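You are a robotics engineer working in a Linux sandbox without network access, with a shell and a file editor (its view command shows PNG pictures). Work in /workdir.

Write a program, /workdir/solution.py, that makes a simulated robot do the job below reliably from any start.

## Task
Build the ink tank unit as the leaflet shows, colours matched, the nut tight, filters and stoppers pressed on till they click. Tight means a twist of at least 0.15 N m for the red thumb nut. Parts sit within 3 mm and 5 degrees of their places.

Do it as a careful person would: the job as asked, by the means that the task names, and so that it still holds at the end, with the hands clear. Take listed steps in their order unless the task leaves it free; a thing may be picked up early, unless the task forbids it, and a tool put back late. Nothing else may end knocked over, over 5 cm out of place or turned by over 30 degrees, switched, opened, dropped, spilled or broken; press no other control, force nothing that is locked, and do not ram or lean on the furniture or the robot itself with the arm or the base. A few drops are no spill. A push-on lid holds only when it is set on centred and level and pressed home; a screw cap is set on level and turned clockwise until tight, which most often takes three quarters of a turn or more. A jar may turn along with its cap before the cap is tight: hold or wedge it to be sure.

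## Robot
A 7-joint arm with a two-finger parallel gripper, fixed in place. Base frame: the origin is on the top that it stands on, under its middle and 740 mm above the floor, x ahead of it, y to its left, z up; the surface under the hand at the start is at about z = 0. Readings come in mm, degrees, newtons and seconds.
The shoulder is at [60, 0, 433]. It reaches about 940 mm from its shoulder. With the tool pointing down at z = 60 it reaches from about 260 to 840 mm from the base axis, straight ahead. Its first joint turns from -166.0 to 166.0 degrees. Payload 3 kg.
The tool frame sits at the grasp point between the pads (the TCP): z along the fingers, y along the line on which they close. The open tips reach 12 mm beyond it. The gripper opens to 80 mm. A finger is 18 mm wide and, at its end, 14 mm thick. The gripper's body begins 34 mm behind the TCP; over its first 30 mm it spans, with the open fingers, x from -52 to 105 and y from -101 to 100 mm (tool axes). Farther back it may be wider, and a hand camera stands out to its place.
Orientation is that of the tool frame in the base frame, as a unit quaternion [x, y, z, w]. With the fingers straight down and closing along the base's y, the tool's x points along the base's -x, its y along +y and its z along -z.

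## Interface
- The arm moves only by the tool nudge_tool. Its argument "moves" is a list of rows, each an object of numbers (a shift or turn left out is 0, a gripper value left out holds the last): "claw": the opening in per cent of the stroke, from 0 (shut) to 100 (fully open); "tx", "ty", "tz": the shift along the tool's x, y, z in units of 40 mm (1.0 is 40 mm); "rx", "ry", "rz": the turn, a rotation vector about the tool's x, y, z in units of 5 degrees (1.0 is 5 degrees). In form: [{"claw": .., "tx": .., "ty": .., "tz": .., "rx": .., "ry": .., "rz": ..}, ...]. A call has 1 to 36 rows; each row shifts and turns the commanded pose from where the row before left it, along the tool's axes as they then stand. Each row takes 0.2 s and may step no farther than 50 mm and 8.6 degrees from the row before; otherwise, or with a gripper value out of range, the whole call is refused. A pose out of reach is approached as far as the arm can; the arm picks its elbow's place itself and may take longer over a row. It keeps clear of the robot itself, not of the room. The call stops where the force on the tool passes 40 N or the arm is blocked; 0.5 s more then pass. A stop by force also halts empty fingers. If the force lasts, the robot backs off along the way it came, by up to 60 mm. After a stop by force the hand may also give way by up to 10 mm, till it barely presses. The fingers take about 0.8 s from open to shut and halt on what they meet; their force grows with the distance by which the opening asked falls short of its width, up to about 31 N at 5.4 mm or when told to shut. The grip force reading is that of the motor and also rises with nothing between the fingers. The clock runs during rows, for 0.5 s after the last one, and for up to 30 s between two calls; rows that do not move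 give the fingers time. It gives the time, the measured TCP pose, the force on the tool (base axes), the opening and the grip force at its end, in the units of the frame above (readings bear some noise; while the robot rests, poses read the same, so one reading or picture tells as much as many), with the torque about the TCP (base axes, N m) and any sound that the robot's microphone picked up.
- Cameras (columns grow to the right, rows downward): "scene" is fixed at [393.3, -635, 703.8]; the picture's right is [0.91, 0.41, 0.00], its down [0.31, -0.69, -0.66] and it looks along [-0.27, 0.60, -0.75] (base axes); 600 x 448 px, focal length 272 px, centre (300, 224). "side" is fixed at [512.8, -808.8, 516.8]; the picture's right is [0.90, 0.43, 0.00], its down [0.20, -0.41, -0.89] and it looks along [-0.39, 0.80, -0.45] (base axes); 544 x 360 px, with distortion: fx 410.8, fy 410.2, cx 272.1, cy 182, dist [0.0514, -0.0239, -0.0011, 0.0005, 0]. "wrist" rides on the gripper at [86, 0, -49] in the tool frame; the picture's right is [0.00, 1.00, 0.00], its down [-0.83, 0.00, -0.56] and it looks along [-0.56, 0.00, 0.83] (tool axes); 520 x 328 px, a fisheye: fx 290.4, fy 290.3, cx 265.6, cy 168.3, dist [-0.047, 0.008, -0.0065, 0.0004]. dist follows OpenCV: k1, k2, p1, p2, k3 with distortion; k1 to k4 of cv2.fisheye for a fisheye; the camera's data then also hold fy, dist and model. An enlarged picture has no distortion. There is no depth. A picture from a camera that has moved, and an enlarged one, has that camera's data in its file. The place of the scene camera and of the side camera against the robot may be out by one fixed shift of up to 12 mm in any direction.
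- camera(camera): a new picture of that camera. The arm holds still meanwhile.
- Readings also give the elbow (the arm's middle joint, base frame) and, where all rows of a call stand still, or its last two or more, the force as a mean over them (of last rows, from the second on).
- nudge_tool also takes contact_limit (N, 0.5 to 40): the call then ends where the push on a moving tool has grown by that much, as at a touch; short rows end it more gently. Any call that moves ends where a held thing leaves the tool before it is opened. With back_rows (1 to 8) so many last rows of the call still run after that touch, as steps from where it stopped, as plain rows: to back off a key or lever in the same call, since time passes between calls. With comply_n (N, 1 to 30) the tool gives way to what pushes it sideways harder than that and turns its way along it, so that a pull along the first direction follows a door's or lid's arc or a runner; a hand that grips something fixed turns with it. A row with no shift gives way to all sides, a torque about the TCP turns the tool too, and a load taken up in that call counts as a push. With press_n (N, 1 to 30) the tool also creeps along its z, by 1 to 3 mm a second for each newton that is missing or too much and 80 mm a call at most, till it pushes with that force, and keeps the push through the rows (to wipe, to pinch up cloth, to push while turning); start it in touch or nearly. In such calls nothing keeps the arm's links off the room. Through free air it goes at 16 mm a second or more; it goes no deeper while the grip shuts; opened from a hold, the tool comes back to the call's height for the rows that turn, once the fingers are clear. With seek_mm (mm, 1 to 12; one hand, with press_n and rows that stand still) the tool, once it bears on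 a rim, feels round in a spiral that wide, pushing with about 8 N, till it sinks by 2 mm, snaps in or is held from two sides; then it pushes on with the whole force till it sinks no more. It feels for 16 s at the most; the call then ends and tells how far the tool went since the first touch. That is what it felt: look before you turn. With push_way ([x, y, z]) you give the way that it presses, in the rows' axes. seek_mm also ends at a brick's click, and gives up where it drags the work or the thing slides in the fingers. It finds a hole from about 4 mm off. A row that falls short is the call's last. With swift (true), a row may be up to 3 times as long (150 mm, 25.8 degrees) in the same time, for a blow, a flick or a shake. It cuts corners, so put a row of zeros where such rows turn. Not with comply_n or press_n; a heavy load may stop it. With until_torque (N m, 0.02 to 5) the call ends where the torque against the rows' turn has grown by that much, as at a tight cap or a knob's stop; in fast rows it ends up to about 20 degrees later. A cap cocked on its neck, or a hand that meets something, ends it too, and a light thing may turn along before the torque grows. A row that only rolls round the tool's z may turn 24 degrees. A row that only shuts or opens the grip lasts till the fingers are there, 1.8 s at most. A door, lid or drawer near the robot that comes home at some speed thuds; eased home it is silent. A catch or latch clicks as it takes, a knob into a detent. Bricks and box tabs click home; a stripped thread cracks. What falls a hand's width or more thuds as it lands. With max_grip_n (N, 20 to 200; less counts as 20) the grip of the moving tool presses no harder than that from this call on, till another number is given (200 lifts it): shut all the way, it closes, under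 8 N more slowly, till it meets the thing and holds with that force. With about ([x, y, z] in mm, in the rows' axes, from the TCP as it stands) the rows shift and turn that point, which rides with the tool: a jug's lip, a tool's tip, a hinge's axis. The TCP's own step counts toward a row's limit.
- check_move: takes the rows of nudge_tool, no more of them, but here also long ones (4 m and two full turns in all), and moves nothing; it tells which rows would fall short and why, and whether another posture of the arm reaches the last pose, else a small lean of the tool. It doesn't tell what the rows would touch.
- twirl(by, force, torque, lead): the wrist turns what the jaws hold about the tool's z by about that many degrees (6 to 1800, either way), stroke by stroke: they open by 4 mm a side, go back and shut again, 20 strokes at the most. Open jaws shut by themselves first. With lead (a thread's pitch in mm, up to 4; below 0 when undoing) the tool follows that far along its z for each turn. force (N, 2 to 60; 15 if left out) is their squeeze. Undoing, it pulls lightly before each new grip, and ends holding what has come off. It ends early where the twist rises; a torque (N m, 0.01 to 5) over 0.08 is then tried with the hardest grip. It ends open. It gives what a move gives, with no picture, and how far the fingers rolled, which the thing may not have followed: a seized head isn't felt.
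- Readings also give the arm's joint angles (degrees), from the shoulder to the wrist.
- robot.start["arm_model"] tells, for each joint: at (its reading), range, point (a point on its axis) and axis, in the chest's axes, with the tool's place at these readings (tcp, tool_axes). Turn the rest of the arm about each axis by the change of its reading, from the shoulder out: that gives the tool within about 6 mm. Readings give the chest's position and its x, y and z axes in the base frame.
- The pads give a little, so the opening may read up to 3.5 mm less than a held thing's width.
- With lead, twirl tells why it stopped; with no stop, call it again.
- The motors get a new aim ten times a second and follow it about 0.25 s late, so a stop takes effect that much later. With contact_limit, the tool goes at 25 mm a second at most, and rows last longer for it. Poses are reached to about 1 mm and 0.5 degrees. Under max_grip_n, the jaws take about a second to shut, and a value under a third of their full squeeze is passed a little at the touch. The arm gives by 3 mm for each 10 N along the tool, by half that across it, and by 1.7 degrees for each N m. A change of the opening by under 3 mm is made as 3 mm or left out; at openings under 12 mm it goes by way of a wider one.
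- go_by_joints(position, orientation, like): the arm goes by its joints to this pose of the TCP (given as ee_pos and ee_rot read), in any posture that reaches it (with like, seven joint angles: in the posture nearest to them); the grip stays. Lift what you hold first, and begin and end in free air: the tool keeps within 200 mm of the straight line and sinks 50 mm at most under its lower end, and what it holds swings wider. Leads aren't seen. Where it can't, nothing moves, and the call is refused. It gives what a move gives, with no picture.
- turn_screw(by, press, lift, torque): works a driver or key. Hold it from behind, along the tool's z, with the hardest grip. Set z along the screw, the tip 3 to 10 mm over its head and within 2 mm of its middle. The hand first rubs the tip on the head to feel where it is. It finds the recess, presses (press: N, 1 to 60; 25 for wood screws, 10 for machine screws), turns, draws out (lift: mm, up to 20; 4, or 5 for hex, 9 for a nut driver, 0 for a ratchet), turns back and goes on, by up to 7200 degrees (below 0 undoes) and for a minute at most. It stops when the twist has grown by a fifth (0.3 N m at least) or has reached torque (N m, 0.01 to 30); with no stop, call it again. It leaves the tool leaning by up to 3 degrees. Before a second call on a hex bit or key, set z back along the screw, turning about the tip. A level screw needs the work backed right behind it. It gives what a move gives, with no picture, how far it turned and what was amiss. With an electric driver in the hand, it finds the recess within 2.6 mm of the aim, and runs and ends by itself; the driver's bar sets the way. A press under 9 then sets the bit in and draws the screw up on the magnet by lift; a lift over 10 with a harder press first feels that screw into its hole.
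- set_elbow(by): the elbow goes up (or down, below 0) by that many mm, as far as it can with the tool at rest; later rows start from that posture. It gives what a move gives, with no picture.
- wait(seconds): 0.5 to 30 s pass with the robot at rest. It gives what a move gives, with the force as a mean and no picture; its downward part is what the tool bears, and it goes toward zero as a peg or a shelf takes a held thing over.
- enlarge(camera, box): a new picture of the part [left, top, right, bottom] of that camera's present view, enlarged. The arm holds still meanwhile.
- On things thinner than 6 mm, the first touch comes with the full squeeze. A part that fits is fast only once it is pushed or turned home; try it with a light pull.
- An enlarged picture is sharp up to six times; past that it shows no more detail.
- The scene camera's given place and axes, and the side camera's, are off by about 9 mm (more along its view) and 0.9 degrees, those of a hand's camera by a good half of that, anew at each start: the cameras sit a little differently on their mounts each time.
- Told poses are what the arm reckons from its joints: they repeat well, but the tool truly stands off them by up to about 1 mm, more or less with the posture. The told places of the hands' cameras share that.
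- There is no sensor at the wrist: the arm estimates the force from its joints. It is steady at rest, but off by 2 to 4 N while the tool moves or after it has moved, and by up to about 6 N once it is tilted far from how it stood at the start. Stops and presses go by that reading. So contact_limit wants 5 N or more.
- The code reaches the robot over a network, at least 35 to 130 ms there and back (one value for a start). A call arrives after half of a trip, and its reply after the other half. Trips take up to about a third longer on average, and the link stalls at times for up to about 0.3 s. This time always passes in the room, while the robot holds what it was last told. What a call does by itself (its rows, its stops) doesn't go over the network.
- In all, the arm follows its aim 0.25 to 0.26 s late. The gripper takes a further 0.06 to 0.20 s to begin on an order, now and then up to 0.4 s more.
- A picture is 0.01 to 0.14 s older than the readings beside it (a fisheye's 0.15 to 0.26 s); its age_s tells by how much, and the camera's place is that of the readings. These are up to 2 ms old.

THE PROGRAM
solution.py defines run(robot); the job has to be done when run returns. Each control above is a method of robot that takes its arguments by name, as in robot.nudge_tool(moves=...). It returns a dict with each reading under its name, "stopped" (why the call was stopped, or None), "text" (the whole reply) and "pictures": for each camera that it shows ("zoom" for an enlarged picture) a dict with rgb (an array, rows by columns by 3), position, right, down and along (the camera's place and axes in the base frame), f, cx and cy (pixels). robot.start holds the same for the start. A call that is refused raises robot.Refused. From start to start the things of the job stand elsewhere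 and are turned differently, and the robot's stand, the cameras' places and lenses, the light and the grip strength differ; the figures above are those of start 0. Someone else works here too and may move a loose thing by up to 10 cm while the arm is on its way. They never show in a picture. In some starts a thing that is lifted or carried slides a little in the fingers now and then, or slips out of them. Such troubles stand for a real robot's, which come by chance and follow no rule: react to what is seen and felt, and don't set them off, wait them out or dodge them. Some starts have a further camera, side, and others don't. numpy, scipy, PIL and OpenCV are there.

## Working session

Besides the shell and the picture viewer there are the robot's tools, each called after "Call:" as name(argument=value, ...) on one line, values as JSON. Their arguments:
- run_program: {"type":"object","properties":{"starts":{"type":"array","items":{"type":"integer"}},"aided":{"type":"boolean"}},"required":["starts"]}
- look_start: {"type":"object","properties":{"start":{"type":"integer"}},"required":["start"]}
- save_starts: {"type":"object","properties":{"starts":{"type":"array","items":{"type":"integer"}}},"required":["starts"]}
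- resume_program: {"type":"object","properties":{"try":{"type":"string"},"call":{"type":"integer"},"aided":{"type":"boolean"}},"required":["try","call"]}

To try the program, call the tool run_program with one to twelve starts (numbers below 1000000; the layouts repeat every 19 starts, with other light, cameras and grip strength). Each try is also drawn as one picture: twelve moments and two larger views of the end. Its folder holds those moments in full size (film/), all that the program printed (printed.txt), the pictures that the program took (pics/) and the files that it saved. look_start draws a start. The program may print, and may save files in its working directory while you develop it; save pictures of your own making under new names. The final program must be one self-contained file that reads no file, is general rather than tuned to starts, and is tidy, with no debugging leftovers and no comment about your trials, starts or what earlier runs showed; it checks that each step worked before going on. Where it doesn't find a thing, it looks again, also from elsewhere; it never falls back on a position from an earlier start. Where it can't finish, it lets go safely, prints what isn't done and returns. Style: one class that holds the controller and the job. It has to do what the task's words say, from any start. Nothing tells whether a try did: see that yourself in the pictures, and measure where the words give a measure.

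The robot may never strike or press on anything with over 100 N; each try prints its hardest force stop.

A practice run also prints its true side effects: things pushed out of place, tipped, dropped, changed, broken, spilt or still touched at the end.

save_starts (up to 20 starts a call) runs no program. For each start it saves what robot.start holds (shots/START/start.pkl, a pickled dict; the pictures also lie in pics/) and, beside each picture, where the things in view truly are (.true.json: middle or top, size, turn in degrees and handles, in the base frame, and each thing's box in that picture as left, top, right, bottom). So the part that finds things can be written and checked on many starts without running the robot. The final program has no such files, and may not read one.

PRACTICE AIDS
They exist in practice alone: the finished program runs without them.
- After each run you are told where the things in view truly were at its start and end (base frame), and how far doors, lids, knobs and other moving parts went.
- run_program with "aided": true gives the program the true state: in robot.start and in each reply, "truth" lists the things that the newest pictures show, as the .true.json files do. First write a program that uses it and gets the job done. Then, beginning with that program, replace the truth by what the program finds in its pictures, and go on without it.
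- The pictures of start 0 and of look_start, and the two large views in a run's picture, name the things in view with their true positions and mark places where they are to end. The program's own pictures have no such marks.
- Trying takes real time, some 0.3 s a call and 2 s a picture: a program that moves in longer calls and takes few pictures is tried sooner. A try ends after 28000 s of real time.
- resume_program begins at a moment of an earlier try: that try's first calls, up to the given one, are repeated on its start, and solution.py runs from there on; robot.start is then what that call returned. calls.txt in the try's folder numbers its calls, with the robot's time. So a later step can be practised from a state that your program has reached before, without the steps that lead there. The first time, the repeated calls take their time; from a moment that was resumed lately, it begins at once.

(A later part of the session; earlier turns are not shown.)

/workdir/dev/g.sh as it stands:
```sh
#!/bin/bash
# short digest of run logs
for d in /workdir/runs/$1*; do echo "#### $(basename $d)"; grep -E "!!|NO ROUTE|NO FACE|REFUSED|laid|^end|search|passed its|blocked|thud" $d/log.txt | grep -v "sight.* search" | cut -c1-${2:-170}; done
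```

View /workdir/runs/045_start44/film.png

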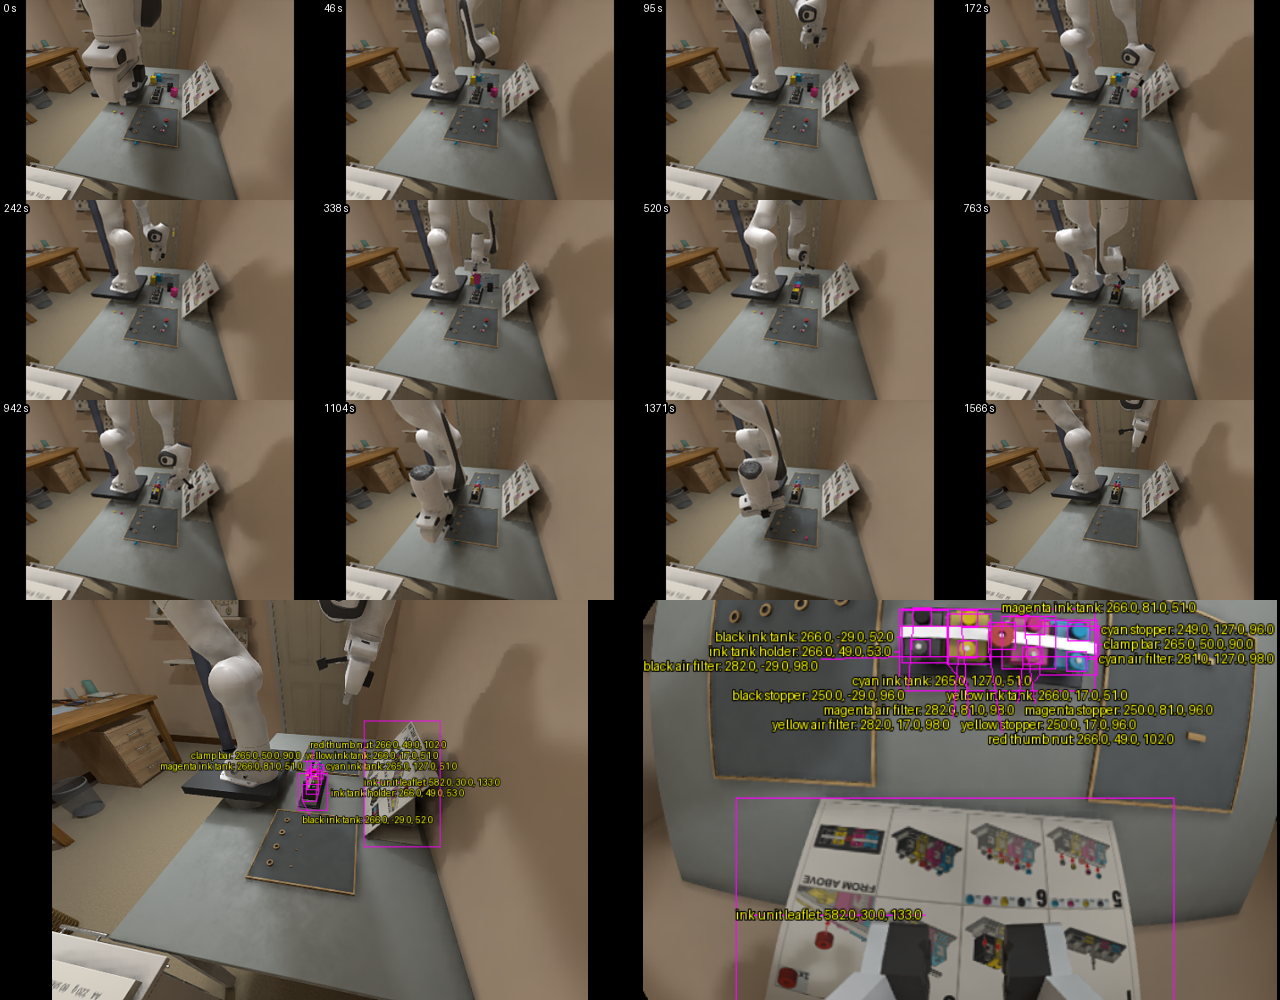

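```bash
cd /workdir && grep -l crack runs/04*/log.txt; grep twirl runs/045_start44/log.txt | tail -2 | cut -c1-420; grep -h -E "heard|'snap|thud" runs/045*/log.txt | sed -E "s/.*(\[.*\]|'.*')$/\1/" | sort | uniq -c | sort -rn | head -5 | cut -c1-200
```

```text
   #368 twirl {'by': 300} [266.1  48.5 118.3] F [-0.8  0.2  1. ] gap 36.3 [ -42.   21.   27.  165. -126.    6.  -22.] strokes: 3 
   #369 twirl {'by': 300} [265.9  48.7 118.6] F [-1.2  0.3  0.1] gap 36.3 [ -44.   21.   28.  166. -125.    6.  -18.] strokes: 2 | stopped: the twist at the wrist rose to the torque asked for 
     64 'snap'
```

Call:
run_program(starts=[59,60,61,62,64,66,68,71,72,74,75,67])

```text
start 59: the program ran to its end; ended at 1502 s after 842 calls; force stops 0; side effects: none; picture: runs/046_start59/film.png
truly, at the start (base frame, mm): ink tank holder middle [266.0, 50.0, 53.0], turned -90.0 degrees; cyan ink tank middle [269.0, 240.0, 48.0], turned -90.0 degrees; magenta ink tank middle [405.0, 140.0, 42.0], turned 98.0 degrees; yellow ink tank middle [195.0, 240.0, 48.0], turned -90.0 degrees; black ink tank middle [416.0, 239.0, 48.0], turned -43.0 degrees; clamp bar middle [286.0, 360.0, 19.0], turned 0.0 degrees; cyan stopper middle [214.0, -397.0, 8.0], turned -165.0 degrees; cyan air filter middle [364.0, -244.0, 15.0], turned -136.0 degrees; magenta stopper middle [21.0, -161.0, 8.0], turned 16.0 degrees; magenta air filter middle [285.0, -231.0, 15.0], turned 62.0 degrees; yellow stopper middle [229.0, -326.0, 14.0], turned -11.0 degrees; yellow air filter middle [361.0, 17.0, 9.0], turned 10.0 degrees; black stopper middle [174.0, -173.0, 14.0], turned -16.0 degrees; black air filter middle [419.0, -232.0, 15.0], turned 64.0 degrees; red thumb nut middle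 [363.0, -299.0, 14.0], turned 19.0 degrees; ink fittings tray middle [303.0, -235.0, 8.0], turned -89.0 degrees
truly, at the end (base frame, mm): ink tank holder middle [268.0, 52.0, 53.0], turned -91.0 degrees; cyan ink tank middle [268.0, 130.0, 51.0], turned -90.0 degrees; magenta ink tank middle [268.0, 84.0, 51.0], turned -90.0 degrees; yellow ink tank middle [267.0, 20.0, 51.0], turned -90.0 degrees; black ink tank middle [267.0, -26.0, 51.0], turned -90.0 degrees; clamp bar middle [267.0, 51.0, 90.0], turned -91.0 degrees; cyan stopper middle [252.0, 130.0, 96.0], turned -11.0 degrees; cyan air filter middle [284.0, 130.0, 97.0], turned -32.0 degrees; magenta stopper middle [252.0, 84.0, 96.0], turned -18.0 degrees; magenta air filter middle [284.0, 84.0, 97.0], turned 21.0 degrees; yellow stopper middle [251.0, 20.0, 96.0], turned -166.0 degrees; yellow air filter middle [283.0, 20.0, 97.0], turned 0.0 degrees; black stopper middle [251.0, -26.0, 96.0], turned 10.0 degrees; black air filter middle [283.0, -26.0, 97.0], turned 11.0 degrees; red thumb nut middle [268.0, 52.0, 102.0], turned -141.0 degrees; ink unit leaflet middle [586.0, 50.0, 133.0], turned -90.0 degrees
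Trouble with the cyan filter: the cyan filter is no longer where it was.
Trouble with the yellow stopper: the held thing left the tool.
The ink tank unit is built.

start 60: the program ran to its end; ended at 1518 s after 794 calls; force stops 0; side effects: none; picture: runs/046_start60/film.png
truly, at the start (base frame, mm): ink tank holder middle [266.0, 150.0, 53.0], turned -90.0 degrees; cyan ink tank middle [257.0, 394.0, 48.0], turned 86.0 degrees; magenta ink tank middle [379.0, 354.0, 48.0], turned 139.0 degrees; yellow ink tank middle [195.0, 340.0, 48.0], turned -90.0 degrees; black ink tank middle [408.0, 104.0, 42.0], turned 63.0 degrees; clamp bar middle [286.0, 460.0, 19.0], turned 0.0 degrees; cyan stopper middle [182.0, -311.0, 8.0], turned -151.0 degrees; cyan air filter middle [430.0, -82.0, 14.0], turned -161.0 degrees; magenta stopper middle [181.0, -251.0, 14.0], turned -16.0 degrees; magenta air filter middle [387.0, -103.0, 14.0], turned -41.0 degrees; yellow stopper middle [90.0, -270.0, 8.0], turned -132.0 degrees; yellow air filter middle [388.0, -16.0, 14.0], turned 155.0 degrees; black stopper middle [246.0, -226.0, 14.0], turned -14.0 degrees; black air filter middle [306.0, -270.0, 14.0], turned -124.0 degrees; red thumb nut middle [379.0, -177.0, 14.0], turned 168.0 degrees; ink fittings tray middle [306.0, -140.0, 8.0], turned -90.0 degrees
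truly, at the end (base frame, mm): ink tank holder middle [266.0, 149.0, 53.0], turned -90.0 degrees; cyan ink tank middle [266.0, 227.0, 51.0], turned -90.0 degrees; magenta ink tank middle [266.0, 181.0, 51.0], turned -90.0 degrees; yellow ink tank middle [265.0, 116.0, 51.0], turned -90.0 degrees; black ink tank middle [265.0, 71.0, 51.0], turned -90.0 degrees; clamp bar middle [265.0, 148.0, 90.0], turned 90.0 degrees; cyan stopper middle [250.0, 227.0, 96.0], turned 9.0 degrees; cyan air filter middle [282.0, 227.0, 97.0], turned 12.0 degrees; magenta stopper middle [250.0, 180.0, 96.0], turned 1.0 degrees; magenta air filter middle [282.0, 181.0, 97.0], turned 21.0 degrees; yellow stopper middle [249.0, 116.0, 96.0], turned -44.0 degrees; yellow air filter middle [281.0, 116.0, 97.0], turned 2.0 degrees; black stopper middle [249.0, 71.0, 96.0], turned -12.0 degrees; black air filter middle [281.0, 71.0, 97.0], turned 24.0 degrees; red thumb nut middle [266.0, 149.0, 102.0], turned -26.0 degrees; ink unit leaflet middle [586.0, 150.0, 133.0], turned -90.0 degrees
The ink tank unit is built.

start 61: the program ran to its end; ended at 1236 s after 674 calls; force stops 1, the hardest at 40 N; side effects: none; picture: runs/046_start61/film.png
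truly, at the start (base frame, mm): ink tank holder middle [400.0, 266.0, 53.0], turned 0.0 degrees; cyan ink tank middle [210.0, 269.0, 48.0], turned 0.0 degrees; magenta ink tank middle [436.0, 374.0, 42.0], turned -108.0 degrees; yellow ink tank middle [210.0, 195.0, 48.0], turned 0.0 degrees; black ink tank middle [332.0, 382.0, 42.0], turned -172.0 degrees; clamp bar middle [90.0, 286.0, 19.0], turned 90.0 degrees; cyan stopper middle [746.0, 249.0, 14.0], turned 91.0 degrees; cyan air filter middle [738.0, 297.0, 15.0], turned -107.0 degrees; magenta stopper middle [603.0, 75.0, 8.0], turned 118.0 degrees; magenta air filter middle [750.0, 384.0, 15.0], turned 86.0 degrees; yellow stopper middle [684.0, 179.0, 14.0], turned -147.0 degrees; yellow air filter middle [409.0, 448.0, 9.0], turned 60.0 degrees; black stopper middle [689.0, 235.0, 14.0], turned -86.0 degrees; black air filter middle [714.0, 343.0, 15.0], turned -12.0 degrees; red thumb nut middle [638.0, 298.0, 14.0], turned 140.0 degrees
truly, at the end (base frame, mm): ink tank holder middle [399.0, 265.0, 53.0], turned 0.0 degrees; cyan ink tank middle [321.0, 265.0, 51.0], turned 0.0 degrees; magenta ink tank middle [367.0, 265.0, 51.0], turned -1.0 degrees; yellow ink tank middle [431.0, 265.0, 51.0], turned -1.0 degrees; black ink tank middle [477.0, 264.0, 52.0], turned 0.0 degrees; clamp bar middle [398.0, 265.0, 90.0], turned -179.0 degrees; cyan stopper middle [321.0, 249.0, 96.0], turned 100.0 degrees; cyan air filter middle [321.0, 281.0, 98.0], turned 104.0 degrees; magenta stopper middle [366.0, 249.0, 96.0], turned -100.0 degrees; magenta air filter middle [367.0, 281.0, 98.0], turned 109.0 degrees; yellow stopper middle [431.0, 249.0, 96.0], turned -162.0 degrees; yellow air filter middle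 [432.0, 281.0, 98.0], turned 62.0 degrees; black stopper middle [477.0, 248.0, 96.0], turned -71.0 degrees; black air filter middle [477.0, 280.0, 98.0], turned 90.0 degrees; red thumb nut middle [399.0, 265.0, 102.0], turned -127.0 degrees
Trouble with the cyan tank: the force on the tool passed its limit at 40 N (the readings are from after the stop).
Trouble with the yellow stopper: the held thing left the tool.
The ink tank unit is built.

start 62: the program ran to its end; ended at 1540 s after 808 calls; force stops 0; side effects: none; picture: runs/046_start62/film.png
truly, at the start (base frame, mm): ink tank holder middle [506.0, 201.0, 53.0], turned -135.0 degrees; cyan ink tank middle [540.0, 513.0, 42.0], turned -38.0 degrees; magenta ink tank middle [747.0, 228.0, 48.0], turned -135.0 degrees; yellow ink tank middle [638.0, 430.0, 48.0], turned 12.0 degrees; black ink tank middle [621.0, 121.0, 42.0], turned -66.0 degrees; clamp bar middle [740.0, 406.0, 19.0], turned -45.0 degrees; cyan stopper middle [281.0, 41.0, 14.0], turned 148.0 degrees; cyan air filter middle [334.0, -143.0, 15.0], turned -40.0 degrees; magenta stopper middle [173.0, -98.0, 8.0], turned -143.0 degrees; magenta air filter middle [308.0, -32.0, 15.0], turned 78.0 degrees; yellow stopper middle [216.0, -12.0, 14.0], turned 157.0 degrees; yellow air filter middle [551.0, 98.0, 9.0], turned 28.0 degrees; black stopper middle [213.0, 160.0, 8.0], turned -98.0 degrees; black air filter middle [431.0, -97.0, 15.0], turned 86.0 degrees; red thumb nut middle [386.0, -48.0, 14.0], turned -10.0 degrees
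truly, at the end (base frame, mm): ink tank holder middle [507.0, 203.0, 53.0], turned -135.0 degrees; cyan ink tank middle [562.0, 259.0, 51.0], turned -135.0 degrees; magenta ink tank middle [529.0, 225.0, 51.0], turned -134.0 degrees; yellow ink tank middle [484.0, 180.0, 51.0], turned -135.0 degrees; black ink tank middle [453.0, 147.0, 51.0], turned -135.0 degrees; clamp bar middle [507.0, 203.0, 90.0], turned -135.0 degrees; cyan stopper middle [551.0, 270.0, 96.0], turned -33.0 degrees; cyan air filter middle [573.0, 247.0, 97.0], turned -55.0 degrees; magenta stopper middle [518.0, 237.0, 96.0], turned 105.0 degrees; magenta air filter middle [541.0, 214.0, 97.0], turned -136.0 degrees; yellow stopper middle [473.0, 191.0, 96.0], turned 167.0 degrees; yellow air filter middle [496.0, 169.0, 97.0], turned -67.0 degrees; black stopper middle [442.0, 159.0, 96.0], turned -31.0 degrees; black air filter middle [464.0, 136.0, 97.0], turned -56.0 degrees; red thumb nut middle [507.0, 203.0, 102.0], turned 44.0 degrees; ink fittings tray middle [346.0, -4.0, 8.0], turned -134.0 degrees
The ink tank unit is built.

start 64: the program ran to its end; ended at 1611 s after 823 calls; force stops 0; side effects: none; picture: runs/046_start64/film.png
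truly, at the start (base frame, mm): ink tank holder middle [266.0, 50.0, 53.0], turned -90.0 degrees; cyan ink tank middle [269.0, 240.0, 48.0], turned -90.0 degrees; magenta ink tank middle [352.0, 257.0, 48.0], turned -92.0 degrees; yellow ink tank middle [229.0, 300.0, 48.0], turned 81.0 degrees; black ink tank middle [370.0, 45.0, 42.0], turned -82.0 degrees; clamp bar middle [286.0, 360.0, 19.0], turned 0.0 degrees; cyan stopper middle [170.0, -410.0, 8.0], turned -129.0 degrees; cyan air filter middle [327.0, -331.0, 15.0], turned 68.0 degrees; magenta stopper middle [229.0, -412.0, 8.0], turned -33.0 degrees; magenta air filter middle [361.0, -210.0, 15.0], turned 105.0 degrees; yellow stopper middle [79.0, -207.0, 8.0], turned 63.0 degrees; yellow air filter middle [401.0, -9.0, 9.0], turned 161.0 degrees; black stopper middle [248.0, -357.0, 14.0], turned -79.0 degrees; black air filter middle [413.0, -263.0, 15.0], turned -81.0 degrees; red thumb nut middle [307.0, -403.0, 8.0], turned 155.0 degrees; ink fittings tray middle [306.0, -240.0, 8.0], turned -90.0 degrees
truly, at the end (base frame, mm): ink tank holder middle [265.0, 51.0, 53.0], turned -90.0 degrees; cyan ink tank middle [266.0, 130.0, 51.0], turned -90.0 degrees; magenta ink tank middle [266.0, 83.0, 51.0], turned -90.0 degrees; yellow ink tank middle [266.0, 19.0, 51.0], turned -90.0 degrees; black ink tank middle [265.0, -26.0, 51.0], turned -90.0 degrees; clamp bar middle [266.0, 52.0, 90.0], turned 90.0 degrees; cyan stopper middle [250.0, 130.0, 96.0], turned -10.0 degrees; cyan air filter middle [282.0, 130.0, 97.0], turned -13.0 degrees; magenta stopper middle [250.0, 83.0, 96.0], turned -81.0 degrees; magenta air filter middle [282.0, 83.0, 97.0], turned 21.0 degrees; yellow stopper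 middle [250.0, 19.0, 96.0], turned -14.0 degrees; yellow air filter middle [282.0, 19.0, 97.0], turned -3.0 degrees; black stopper middle [249.0, -26.0, 96.0], turned -85.0 degrees; black air filter middle [281.0, -26.0, 97.0], turned -9.0 degrees; red thumb nut middle [265.0, 51.0, 102.0], turned -4.0 degrees; ink unit leaflet middle [586.0, 50.0, 133.0], turned -90.0 degrees
Trouble with the cyan tank: I find no clear way for the arm.
Trouble with the cyan tank: I find no clear way for the arm.
Trouble with the magenta stopper: the held thing left the tool.
The ink tank unit is built.

start 66: the program ran to its end; ended at 1386 s after 737 calls; force stops 0; side effects: none; picture: runs/046_start66/film.png
truly, at the start (base frame, mm): ink tank holder middle [450.0, 266.0, 53.0], turned 0.0 degrees; cyan ink tank middle [196.0, 207.0, 48.0], turned -76.0 degrees; magenta ink tank middle [487.0, 429.0, 42.0], turned -54.0 degrees; yellow ink tank middle [260.0, 195.0, 48.0], turned 0.0 degrees; black ink tank middle [376.0, 380.0, 42.0], turned -68.0 degrees; clamp bar middle [140.0, 286.0, 19.0], turned 90.0 degrees; cyan stopper middle [690.0, 86.0, 8.0], turned 171.0 degrees; cyan air filter middle [676.0, 273.0, 15.0], turned -145.0 degrees; magenta stopper middle [687.0, 13.0, 8.0], turned 72.0 degrees; magenta air filter middle [711.0, 399.0, 15.0], turned 100.0 degrees; yellow stopper middle [825.0, 132.0, 8.0], turned -149.0 degrees; yellow air filter middle [631.0, 355.0, 15.0], turned 91.0 degrees; black stopper middle [735.0, 178.0, 14.0], turned 152.0 degrees; black air filter middle [786.0, 390.0, 15.0], turned 12.0 degrees; red thumb nut middle [778.0, 311.0, 14.0], turned -5.0 degrees; ink unit leaflet middle [428.0, 581.0, 133.0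], turned 1.0 degrees
truly, at the end (base frame, mm): ink tank holder middle [449.0, 264.0, 53.0], turned -1.0 degrees; cyan ink tank middle [371.0, 266.0, 51.0], turned -1.0 degrees; magenta ink tank middle [417.0, 265.0, 51.0], turned -1.0 degrees; yellow ink tank middle [481.0, 264.0, 51.0], turned -1.0 degrees; black ink tank middle [527.0, 263.0, 51.0], turned -1.0 degrees; clamp bar middle [450.0, 265.0, 90.0], turned 179.0 degrees; cyan stopper middle [371.0, 250.0, 96.0], turned -4.0 degrees; cyan air filter middle [372.0, 282.0, 97.0], turned 122.0 degrees; magenta stopper middle [417.0, 249.0, 96.0], turned -98.0 degrees; magenta air filter middle [417.0, 281.0, 97.0], turned 109.0 degrees; yellow stopper middle [481.0, 248.0, 96.0], turned 63.0 degrees; yellow air filter middle [481.0, 280.0, 97.0], turned 89.0 degrees; black stopper middle [527.0, 247.0, 96.0], turned -71.0 degrees; black air filter middle [528.0, 279.0, 97.0], turned 68.0 degrees; red thumb nut middle [449.0, 264.0, 102.0], turned 95.0 degrees
The ink tank unit is built.

start 68: the program did not end by itself; ended at 110 s after 65 calls; force stops 0; side effects: none; picture: runs/046_start68/film.png
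truly, at the start (base frame, mm): ink tank holder middle [266.0, 150.0, 53.0], turned -90.0 degrees; cyan ink tank middle [222.0, 408.0, 48.0], turned -167.0 degrees; magenta ink tank middle [366.0, 156.0, 42.0], turned -62.0 degrees; yellow ink tank middle [195.0, 340.0, 48.0], turned -90.0 degrees; black ink tank middle [320.0, 336.0, 48.0], turned -61.0 degrees; clamp bar middle [286.0, 460.0, 19.0], turned 0.0 degrees; cyan stopper middle [239.0, -137.0, 14.0], turned 36.0 degrees; cyan air filter middle [352.0, -119.0, 15.0], turned 126.0 degrees; magenta stopper middle [175.0, -103.0, 14.0], turned 8.0 degrees; magenta air filter middle [346.0, -298.0, 10.0], turned -34.0 degrees; yellow stopper middle [207.0, -339.0, 8.0], turned 60.0 degrees; yellow air filter middle [397.0, 64.0, 9.0], turned -83.0 degrees; black stopper middle [103.0, -202.0, 8.0], turned 99.0 degrees; black air filter middle [428.0, -91.0, 15.0], turned 173.0 degrees; red thumb nut middle [351.0, -215.0, 14.0], turned -60.0 degrees; ink unit leaflet middle [581.0, 158.0, 133.0], turned -91.0 degrees
truly, at the end (base frame, mm): ink tank holder middle [266.0, 150.0, 53.0], turned -90.0 degrees; cyan ink tank middle [222.0, 408.0, 48.0], turned -167.0 degrees; magenta ink tank middle [366.0, 156.0, 42.0], turned -62.0 degrees; yellow ink tank middle [195.0, 340.0, 48.0], turned -90.0 degrees; black ink tank middle [320.0, 336.0, 48.0], turned -61.0 degrees; clamp bar middle [286.0, 460.0, 19.0], turned 0.0 degrees; cyan stopper middle [239.0, -137.0, 14.0], turned 36.0 degrees; cyan air filter middle [352.0, -119.0, 15.0], turned 126.0 degrees; magenta stopper middle [175.0, -103.0, 14.0], turned 8.0 degrees; magenta air filter middle [346.0, -298.0, 10.0], turned -34.0 degrees; yellow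 stopper middle [207.0, -339.0, 8.0], turned 60.0 degrees; yellow air filter middle [397.0, 64.0, 9.0], turned -83.0 degrees; black stopper middle [103.0, -202.0, 8.0], turned 99.0 degrees; black air filter middle [428.0, -91.0, 15.0], turned 173.0 degrees; red thumb nut middle [351.0, -215.0, 14.0], turned -60.0 degrees; ink fittings tray middle [306.0, -140.0, 8.0], turned -90.0 degrees

start 71: the program ran to its end; ended at 1345 s after 736 calls; force stops 0; side effects: none; picture: runs/046_start71/film.png
truly, at the start (base frame, mm): ink tank holder middle [436.0, -59.0, 53.0], turned -45.0 degrees; cyan ink tank middle [303.0, 77.0, 48.0], turned -45.0 degrees; magenta ink tank middle [515.0, 28.0, 42.0], turned -167.0 degrees; yellow ink tank middle [260.0, 117.0, 48.0], turned -56.0 degrees; black ink tank middle [459.0, 76.0, 42.0], turned -140.0 degrees; clamp bar middle [230.0, 174.0, 19.0], turned 45.0 degrees; cyan stopper middle [451.0, -338.0, 8.0], turned 145.0 degrees; cyan air filter middle [706.0, -264.0, 15.0], turned -146.0 degrees; magenta stopper middle [669.0, -387.0, 14.0], turned 68.0 degrees; magenta air filter middle [786.0, -267.0, 14.0], turned 155.0 degrees; yellow stopper middle [702.0, -407.0, 14.0], turned 61.0 degrees; yellow air filter middle [613.0, 10.0, 9.0], turned -168.0 degrees; black stopper middle [565.0, -452.0, 8.0], turned 160.0 degrees; black air filter middle [768.0, -306.0, 14.0], turned 136.0 degrees; red thumb nut middle [666.0, -246.0, 14.0], turned -179.0 degrees; ink unit leaflet middle [662.0, 167.0, 133.0], turned -45.0 degrees
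truly, at the end (base frame, mm): ink tank holder middle [430.0, -58.0, 53.0], turned -46.0 degrees; cyan ink tank middle [377.0, -2.0, 51.0], turned -46.0 degrees; magenta ink tank middle [407.0, -35.0, 51.0], turned -46.0 degrees; yellow ink tank middle [452.0, -81.0, 51.0], turned -46.0 degrees; black ink tank middle [484.0, -114.0, 51.0], turned -47.0 degrees; clamp bar middle [431.0, -58.0, 90.0], turned -46.0 degrees; cyan stopper middle [365.0, -13.0, 96.0], turned 45.0 degrees; cyan air filter middle [388.0, 9.0, 98.0], turned 31.0 degrees; magenta stopper middle [396.0, -46.0, 96.0], turned -12.0 degrees; magenta air filter middle [419.0, -24.0, 98.0], turned 65.0 degrees; yellow stopper middle [441.0, -93.0, 96.0], turned -94.0 degrees; yellow air filter middle [464.0, -70.0, 98.0], turned 43.0 degrees; black stopper middle [473.0, -125.0, 96.0], turned -49.0 degrees; black air filter middle [496.0, -103.0, 97.0], turned 43.0 degrees; red thumb nut middle [430.0, -58.0, 102.0], turned -68.0 degrees
Trouble with the magenta stopper: the held thing left the tool.
The ink tank unit is built.

start 72: the program ran to its end; ended at 1558 s after 893 calls; force stops 0; side effects: none; picture: runs/046_start72/film.png
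truly, at the start (base frame, mm): ink tank holder middle [266.0, 50.0, 53.0], turned -90.0 degrees; cyan ink tank middle [269.0, 240.0, 48.0], turned -90.0 degrees; magenta ink tank middle [381.0, -39.0, 42.0], turned -159.0 degrees; yellow ink tank middle [195.0, 240.0, 48.0], turned -90.0 degrees; black ink tank middle [390.0, 122.0, 42.0], turned 108.0 degrees; clamp bar middle [286.0, 360.0, 19.0], turned 0.0 degrees; cyan stopper middle [97.0, -408.0, 8.0], turned 25.0 degrees; cyan air filter middle [328.0, -349.0, 15.0], turned 166.0 degrees; magenta stopper middle [53.0, -347.0, 8.0], turned 21.0 degrees; magenta air filter middle [365.0, -366.0, 15.0], turned 112.0 degrees; yellow stopper middle [245.0, -276.0, 14.0], turned 75.0 degrees; yellow air filter middle [371.0, 32.0, 9.0], turned -148.0 degrees; black stopper middle [173.0, -187.0, 14.0], turned -168.0 degrees; black air filter middle [264.0, -73.0, 8.0], turned 90.0 degrees; red thumb nut middle [398.0, -265.0, 14.0], turned 142.0 degrees; ink unit leaflet middle [586.0, 50.0, 133.0], turned -90.0 degrees
truly, at the end (base frame, mm): ink tank holder middle [267.0, 50.0, 53.0], turned -90.0 degrees; cyan ink tank middle [267.0, 128.0, 51.0], turned -89.0 degrees; magenta ink tank middle [267.0, 82.0, 51.0], turned -90.0 degrees; yellow ink tank middle [266.0, 18.0, 51.0], turned -90.0 degrees; black ink tank middle [267.0, -29.0, 52.0], turned -90.0 degrees; clamp bar middle [267.0, 50.0, 90.0], turned 90.0 degrees; cyan stopper middle [251.0, 128.0, 96.0], turned 3.0 degrees; cyan air filter middle [283.0, 128.0, 98.0], turned -11.0 degrees; magenta stopper middle [251.0, 81.0, 96.0], turned 39.0 degrees; magenta air filter middle [283.0, 82.0, 98.0], turned 71.0 degrees; yellow stopper middle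 [250.0, 18.0, 96.0], turned 146.0 degrees; yellow air filter middle [282.0, 18.0, 98.0], turned -6.0 degrees; black stopper middle [251.0, -29.0, 96.0], turned -129.0 degrees; black air filter middle [283.0, -29.0, 98.0], turned 169.0 degrees; red thumb nut middle [267.0, 50.0, 102.0], turned 15.0 degrees; ink fittings tray middle [306.0, -240.0, 8.0], turned -90.0 degrees
Trouble with the magenta filter: the magenta filter is no longer where it was.
Trouble with the magenta stopper: the held thing left the tool.
Trouble with the yellow stopper: the held thing left the tool.
The ink tank unit is built.

start 74: the program ran to its end; ended at 1682 s after 917 calls; force stops 0; side effects: none; picture: runs/046_start74/film.png
truly, at the start (base frame, mm): ink tank holder middle [266.0, 50.0, 53.0], turned -90.0 degrees; cyan ink tank middle [228.0, 305.0, 48.0], turned 41.0 degrees; magenta ink tank middle [387.0, 271.0, 48.0], turned -118.0 degrees; yellow ink tank middle [195.0, 240.0, 48.0], turned -90.0 degrees; black ink tank middle [368.0, 124.0, 42.0], turned 39.0 degrees; clamp bar middle [286.0, 360.0, 19.0], turned 0.0 degrees; cyan stopper middle [141.0, -377.0, 8.0], turned 16.0 degrees; cyan air filter middle [370.0, -178.0, 15.0], turned 141.0 degrees; magenta stopper middle [56.0, -165.0, 8.0], turned -23.0 degrees; magenta air filter middle [351.0, -352.0, 15.0], turned 172.0 degrees; yellow stopper middle [52.0, -265.0, 8.0], turned -144.0 degrees; yellow air filter middle [402.0, -3.0, 9.0], turned 169.0 degrees; black stopper middle [241.0, -333.0, 14.0], turned -76.0 degrees; black air filter middle [317.0, -360.0, 15.0], turned -21.0 degrees; red thumb nut middle [409.0, -222.0, 14.0], turned -65.0 degrees; ink fittings tray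 middle [306.0, -240.0, 8.0], turned -78.0 degrees
truly, at the end (base frame, mm): ink tank holder middle [273.0, 55.0, 53.0], turned -86.0 degrees; cyan ink tank middle [267.0, 133.0, 51.0], turned -86.0 degrees; magenta ink tank middle [271.0, 87.0, 51.0], turned -86.0 degrees; yellow ink tank middle [276.0, 23.0, 51.0], turned -86.0 degrees; black ink tank middle [279.0, -23.0, 51.0], turned -86.0 degrees; clamp bar middle [273.0, 55.0, 90.0], turned 94.0 degrees; cyan stopper middle [251.0, 131.0, 96.0], turned 4.0 degrees; cyan air filter middle [283.0, 134.0, 97.0], turned 16.0 degrees; magenta stopper middle [255.0, 86.0, 96.0], turned 13.0 degrees; magenta air filter middle [287.0, 88.0, 97.0], turned 8.0 degrees; yellow stopper middle [260.0, 22.0, 96.0], turned 120.0 degrees; yellow air filter middle [292.0, 24.0, 97.0], turned -19.0 degrees; black stopper middle [263.0, -25.0, 96.0], turned -8.0 degrees; black air filter middle [295.0, -22.0, 97.0], turned 15.0 degrees; red thumb nut middle [273.0, 55.0, 102.0], turned 120.0 degrees; ink unit leaflet middle [586.0, 50.0, 133.0], turned -90.0 degrees
Trouble with the cyan tank: the unit is no longer where it was.
The ink tank unit is built.

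start 75: the program ran to its end; ended at 1450 s after 796 calls; force stops 0; side effects: none; picture: runs/046_start75/film.png
truly, at the start (base frame, mm): ink tank holder middle [400.0, 266.0, 53.0], turned 0.0 degrees; cyan ink tank middle [210.0, 269.0, 48.0], turned 0.0 degrees; magenta ink tank middle [438.0, 354.0, 42.0], turned -9.0 degrees; yellow ink tank middle [210.0, 195.0, 48.0], turned 0.0 degrees; black ink tank middle [340.0, 443.0, 42.0], turned 0.0 degrees; clamp bar middle [90.0, 286.0, 19.0], turned 90.0 degrees; cyan stopper middle [694.0, 170.0, 14.0], turned -17.0 degrees; cyan air filter middle [727.0, 338.0, 15.0], turned 72.0 degrees; magenta stopper middle [732.0, 169.0, 14.0], turned 73.0 degrees; magenta air filter middle [784.0, 340.0, 15.0], turned -166.0 degrees; yellow stopper middle [722.0, 231.0, 14.0], turned 113.0 degrees; yellow air filter middle [588.0, 378.0, 15.0], turned 7.0 degrees; black stopper middle [667.0, 93.0, 8.0], turned 37.0 degrees; black air filter middle [668.0, 356.0, 15.0], turned 104.0 degrees; red thumb nut middle [648.0, 311.0, 14.0], turned -61.0 degrees; ink fittings tray middle [690.0, 306.0, 8.0], turned 0.0 degrees
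truly, at the end (base frame, mm): ink tank holder middle [393.0, 262.0, 53.0], turned -2.0 degrees; cyan ink tank middle [316.0, 264.0, 51.0], turned -2.0 degrees; magenta ink tank middle [361.0, 262.0, 51.0], turned -2.0 degrees; yellow ink tank middle [425.0, 261.0, 51.0], turned -2.0 degrees; black ink tank middle [471.0, 259.0, 51.0], turned -2.0 degrees; clamp bar middle [393.0, 262.0, 90.0], turned 178.0 degrees; cyan stopper middle [315.0, 248.0, 96.0], turned 79.0 degrees; cyan air filter middle [316.0, 280.0, 98.0], turned 100.0 degrees; magenta stopper middle [361.0, 246.0, 96.0], turned -58.0 degrees; magenta air filter middle [362.0, 278.0, 98.0], turned 107.0 degrees; yellow stopper middle [425.0, 245.0, 96.0], turned -61.0 degrees; yellow air filter middle [426.0, 277.0, 98.0], turned 68.0 degrees; black stopper middle [471.0, 243.0, 96.0], turned -53.0 degrees; black air filter middle [472.0, 275.0, 98.0], turned 86.0 degrees; red thumb nut middle [393.0, 262.0, 102.0], turned -16.0 degrees; ink tank tray middle [110.0, 306.0, 7.0], turned 0.0 degrees
Trouble with the cyan tank: the held thing left the tool.
Trouble with the cyan stopper: something was in the way of the fingers at the cyan stopper.
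The ink tank unit is built.

start 67: the program ran to its end; ended at 1611 s after 926 calls; force stops 0; side effects: none; picture: runs/046_start67/film.png
truly, at the start (base frame, mm): ink tank holder middle [266.0, 250.0, 53.0], turned -90.0 degrees; cyan ink tank middle [269.0, 440.0, 48.0], turned -90.0 degrees; magenta ink tank middle [387.0, 238.0, 42.0], turned 72.0 degrees; yellow ink tank middle [195.0, 440.0, 48.0], turned -90.0 degrees; black ink tank middle [343.0, 440.0, 48.0], turned -90.0 degrees; clamp bar middle [286.0, 560.0, 19.0], turned 0.0 degrees; cyan stopper middle [226.0, -132.0, 14.0], turned 170.0 degrees; cyan air filter middle [306.0, -191.0, 15.0], turned -128.0 degrees; magenta stopper middle [234.0, -3.0, 14.0], turned -145.0 degrees; magenta air filter middle [317.0, -152.0, 14.0], turned 71.0 degrees; yellow stopper middle [169.0, 11.0, 14.0], turned -57.0 degrees; yellow air filter middle [388.0, 310.0, 9.0], turned -95.0 degrees; black stopper middle [229.0, -196.0, 15.0], turned 91.0 degrees; black air filter middle [264.0, -134.0, 15.0], turned 92.0 degrees; red thumb nut middle [338.0, -51.0, 14.0], turned -118.0 degrees; ink unit leaflet middle [586.0, 250.0, 133.0], turned -90.0 degrees
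truly, at the end (base frame, mm): ink tank holder middle [266.0, 249.0, 53.0], turned -90.0 degrees; cyan ink tank middle [267.0, 326.0, 52.0], turned -90.0 degrees; magenta ink tank middle [266.0, 280.0, 51.0], turned -90.0 degrees; yellow ink tank middle [266.0, 217.0, 51.0], turned -90.0 degrees; black ink tank middle [266.0, 171.0, 51.0], turned -90.0 degrees; clamp bar middle [267.0, 248.0, 90.0], turned -91.0 degrees; cyan stopper middle [251.0, 326.0, 96.0], turned 57.0 degrees; cyan air filter middle [283.0, 326.0, 98.0], turned 13.0 degrees; magenta stopper middle [250.0, 280.0, 96.0], turned 139.0 degrees; magenta air filter middle [282.0, 280.0, 98.0], turned 21.0 degrees; yellow stopper middle [250.0, 217.0, 96.0], turned 142.0 degrees; yellow air filter middle [282.0, 217.0, 98.0], turned -43.0 degrees; black stopper middle [250.0, 171.0, 96.0], turned -8.0 degrees; black air filter middle [282.0, 171.0, 98.0], turned -33.0 degrees; red thumb nut middle [266.0, 249.0, 102.0], turned 15.0 degrees; ink unit leaflet middle [586.0, 250.0, 133.0], turned -90.0 degrees
The ink tank unit is built.
```

```bash
cd /workdir; ls runs/046_start68; tail -20 runs/046_start68/printed.txt; tail -12 runs/046_start68/log.txt | cut -c1-200; tail -4 runs/046_start68/calls.txt | cut -c1-200; free -m; echo; n=$(grep -n "passed its" runs/046_start61/log.txt | head -1 | cut -d: -f1); sed -n "$((n-14)),$((n+10))p" runs/046_start61/log.txt | cut -c1-330
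```

```text
calls.txt
film
film.png
log.txt
pics
printed.txt
solution.py
  fit11 survey fittings tray share 0.74 ev 13.8 moved [ 0.4  1.6 -0. ] [-0.  -0.  -0.1] 
  fit12 survey fittings tray share 0.69 ev 12.0 moved [ 0.4  1.6 -0. ] [-0.  -0.  -0.1] 
  fit13 survey tank tray share 0.86 ev 17.7 moved [ 3.1  1.6 -0.1] [-0.   0.  -0.1] 
  fit14 survey tank tray share 0.87 ev 18.2 moved [ 3.1  1.6 -0.1] [-0.   0.  -0.1] 
  sight15 survey cyan tank ['0.80/8.9', '0.80/8.9', '0.80/8.9'] [221.6 407.2  42.1] axis [-0.  0.  1.]  4.4s
  sight16 survey magenta tank ['0.80/6.0', '0.80/5.9', '0.80/5.9'] [364.3 155.5  35.3] axis [-0.  0.  1.]  3.0s
  sight17 survey yellow tank ['0.84/8.0', '0.84/8.0', '0.84/8.0'] [195.  339.4  42.1] axis [-0.  0.  1.]  4.5s
  sight18 survey black tank ['0.75/5.3', '0.41/0.2', '0.40/0.1'] [319.5 335.   41.7] axis [-0.  0.  1.]  27.6s
  sight19 survey thumb nut ['0.88/4.5', '0.26/-0.9'] [ 350.4 -215.1   12.6] axis [ 0. -0.  1.]  0.3s
  sight20 survey cyan filter ['0.76/3.4', '0.42/0.1', '0.29/-0.3'] [ 351.  -120.2   12.7] axis [ 0.6 -0.8 -0. ]  1.5s
  sight21 survey magenta filter ['0.54/0.9', '0.38/-0.3', '0.19/-1.3'] [ 345.4 -298.9    9.8] axis [ 0.6 -0.8 -0.1]  1.9s
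  sight22 survey yellow filter ['0.68/2.6', '0.43/0.2', '0.25/-0.8'] [396.9  64.5   8.3] axis [-0.1  1.   0.1]  1.8s
62 105.5 s go_by_joints
63 108.3 s go_by_joints
64 109.4 s wait
65 109.5 s enlarge
               total        used        free      shared  buff/cache   available
Mem:            3984         248        3823          13          74        3736
Swap:              0           0           0

  fit41 examine tank tray share 0.00 ev -0.0 moved [0. 0. 0.] [0. 0. 0.] 
== cyan tank call 78 t 160 cpu 112
  sight42 examine cyan tank ['0.85/10.2', '0.85/10.2', '0.85/10.1'] [210.7 269.3  42.3] axis [ 0. -0.  1.]  4.2s
  fit43 examine cyan tank share 0.78 ev 8.6 moved [-0.3 -0.2 -0. ] [0.  0.  0.1] 
  fit44 examine fittings tray share 0.00 ev -0.0 moved [0. 0. 0.] [-0.  0. -0.] 
  fit45 examine tank tray share 0.90 ev 6.7 moved [ 0.5  1.1 -0. ] [ 0.  0. -0.] 
  fit46 watch_tanks magenta tank share 0.79 ev 4.0 moved [-0.8 -0.2  1.4] [ 0.1 -0.2  0.6] 
  fit47 watch_tanks yellow tank share 0.78 ev 4.3 moved [-0.3 -0.   0.1] [ 0.2 -0.5 -0.2] 
  fit48 watch_tanks black tank share 0.86 ev 4.9 moved [0.5 0.6 0.2] [0.1 0.8 0.3] 
  take49 cost 6.3 w 50 tool z [0.0, -0.0, -1.0] at [210.4 269.1  80.6] part in hand [ 0.   0.  74.3] 0.1s
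  fit50 close_on cyan tank share 0.66 ev 3.8 moved [ 0.8  0.1 -0. ] [ 0. -0. -0.] 
   #92 nudge_tool {'contact_limit': 7.0} [211.3 269.1  81.5] F [1.8 2.1 2.3] gap 58.1   
  lower left 0.0
   #93 nudge_tool {} [211.2 269.5  81.7] F [-0.5  1.5  0.6] gap 49.2   
   #94 wait {} [211.2 269.1  81.4] F [1.4 1.8 0.4] gap 49.2 [ 53.  28.  17. 162.  45. -11.  24.] stops so far: 1, the hardest at 40 N | stopped: the force on the tool passed its limit at 40 N (the readings are from after the stop) 
!! Trouble with the cyan tank: the force on the tool passed its limit at 40 N (the readings are from after the stop).
  RECOVER
== cyan tank call 97 t 189 cpu 117
  sight51 examine holder ['0.88/15.0', '0.47/2.1', '0.45/1.4'] [400.7 266.1  14.7] axis [-0. -0.  1.]  7.1s
  fit52 examine holder share 0.86 ev 14.6 moved [ 0.1  0.  -0. ] [ 0. -0. -0.] 
  fit53 examine fittings tray share 0.72 ev 3.6 moved [ 0.1 -0.  -0. ] [-0.   0.   0.1] 
  fit54 examine tank tray share 0.85 ev 4.5 moved [ 0.8 -0.4 -0. ] [ 0.  -0.   0.1] 
  fit55 check_grip cyan tank share 0.74 ev 5.1 moved [-0.6 -0.4 -0.7] [-0.3  1.   0. ] 
  fit56 check_grip cyan tank share 0.83 ev 6.4 moved [-0.8 -0.4 -0.8] [-0.3  0.3 -0. ] 
  fit57 check_grip cyan tank share 0.74 ev 5.2 moved [-0.6 -0.4 -0.7] [-0.3  1.1 -0. ] 
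```

```bash
cd /workdir && dev/g.sh 046 | grep -v "laid\|REFUSED"
```

```text
#### 046_start59
  NO ROUTE [-34.9 -27.2  -5.2 150.   -3.5  71.1  -2.8] [ -30.2  -10.3   24.1  164.2 -137.5  -25.6 -105. ]
  NO ROUTE [-34.9 -27.2  -5.2 150.   -3.5  71.1  -2.8] [ -31.   -13.3   24.6  165.6 -135.8  -22.7  -87. ]
  NO ROUTE [-34.9 -27.2  -5.2 150.   -3.5  71.1  -2.8] [ -33.   -16.2   28.5  165.8 -138.3  -20.4  -63. ]
  NO ROUTE [-34.9 -27.2  -5.2 150.   -3.5  71.1  -2.8] [ 42.   -9.7 -11.2 164.3 142.5 -25.3 105. ]
  NO ROUTE [-34.9 -27.2  -5.2 150.   -3.5  71.1  -2.8] [ 55.3 -13.5 -23.4 166.4 135.3 -23.5  93. ]
  NO ROUTE [-34.9 -27.2  -5.2 150.   -3.5  71.1  -2.8] [ 62.4 -17.2 -31.3 167.3 132.5 -22.1  75. ]
!! Trouble with the cyan filter: the cyan filter is no longer where it was.
   #642 go_by_joints {} [ 285.8 -320.4  135.2] F [-0.5 -0.1 -0.6] gap 0.0  heard: thud | stopped: the held thing left the tool 'thud'
!! Trouble with the yellow stopper: the held thing left the tool.
!! The ink tank unit is built.
end t 1502 cpu 215 calls 837
#### 046_start60
!! The ink tank unit is built.
end t 1518 cpu 223 calls 793
#### 046_start61
   #94 wait {} [211.2 269.1  81.4] F [1.4 1.8 0.4] gap 49.2 [ 53.  28.  17. 162.  45. -11.  24.] stops so far: 1, the hardest at 40 N | stopped: the force on the tool pas
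!! Trouble with the cyan tank: the force on the tool passed its limit at 40 N (the readings are from after the stop).
!! Trouble with the yellow stopper: the held thing left the tool.
!! The ink tank unit is built.
end t 1236 cpu 195 calls 673
#### 046_start62
!! The ink tank unit is built.
end t 1540 cpu 256 calls 808
#### 046_start64
  NO ROUTE [ 22.4  23.4  14.5 169.5 -15.4 -21.1 -40.3] [ -29.5   10.5   32.2  162.6 -132.2  -11.4   45. ]
!! Trouble with the cyan tank: I find no clear way for the arm.
  NO ROUTE [  6.2  12.8  27.1 172.  -28.4 -12.4 -30. ] [  16.9   20.     3.8  152.6   -2.6   21.4 -177. ]
!! Trouble with the cyan tank: I find no clear way for the arm.
   #610 go_by_joints {} [ 291.4 -374.4  110.5] F [ 1.2 -2.  -0.4] gap 0.0  heard: thud | stopped: the held thing left the tool 'thud'
!! Trouble with the magenta stopper: the held thing left the tool.
!! The ink tank unit is built.
end t 1611 cpu 301 calls 820
#### 046_start66
!! The ink tank unit is built.
end t 1386 cpu 228 calls 737
#### 046_start67
!! The ink tank unit is built.
end t 1611 cpu 310 calls 926
#### 046_start68
#### 046_start71
!! Trouble with the magenta stopper: the held thing left the tool.
!! The ink tank unit is built.
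end t 1345 cpu 212 calls 736
#### 046_start72
  NO ROUTE [-34.9 -26.9  -5.2 149.9  -3.4  71.1  -2.8] [ -22.9  -12.8   20.3  164.5 -139.7  -26.6  -99. ]
  NO ROUTE [-34.9 -26.9  -5.2 149.9  -3.4  71.1  -2.8] [ -27.4  -15.6   24.5  165.3 -138.   -24.2  -81. ]
  NO ROUTE [-34.9 -26.9  -5.2 149.9  -3.4  71.1  -2.8] [ -30.7  -18.    29.4  164.9 -140.8  -22.2  -57. ]
  NO ROUTE [-34.9 -26.9  -5.2 149.9  -3.4  71.1  -2.8] [ 35.1 -10.7  -6.2 163.  146.5 -26.4  99. ]
  NO ROUTE [-34.9 -26.9  -5.2 149.9  -3.4  71.1  -2.8] [ 50.8 -14.  -20.  164.7 140.1 -24.7  87. ]
  NO ROUTE [-34.9 -26.9  -5.2 149.9  -3.4  71.1  -2.8] [ 65.4 -18.8 -33.  166.4 133.1 -24.6  75. ]
!! Trouble with the magenta filter: the magenta filter is no longer where it was.
!! Trouble with the magenta stopper: the held thing left the tool.
!! Trouble with the yellow stopper: the held thing left the tool.
  NO ROUTE [-40.7   4.3  58.  164.7 155.8 -12.8 -10.6] [ 10.6 -29.5  -5.4 151.9  -2.3  71.5   3. ]
!! The ink tank unit is built.
end t 1558 cpu 235 calls 893
#### 046_start74
!! Trouble with the cyan tank: the unit is no longer where it was.
!! The ink tank unit is built.
end t 1682 cpu 260 calls 911
#### 046_start75
!! Trouble with the cyan tank: the held thing left the tool.
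!! Trouble with the cyan stopper: something was in the way of the fingers at the cyan stopper.
!! The ink tank unit is built.
end t 1450 cpu 241 calls 796
```

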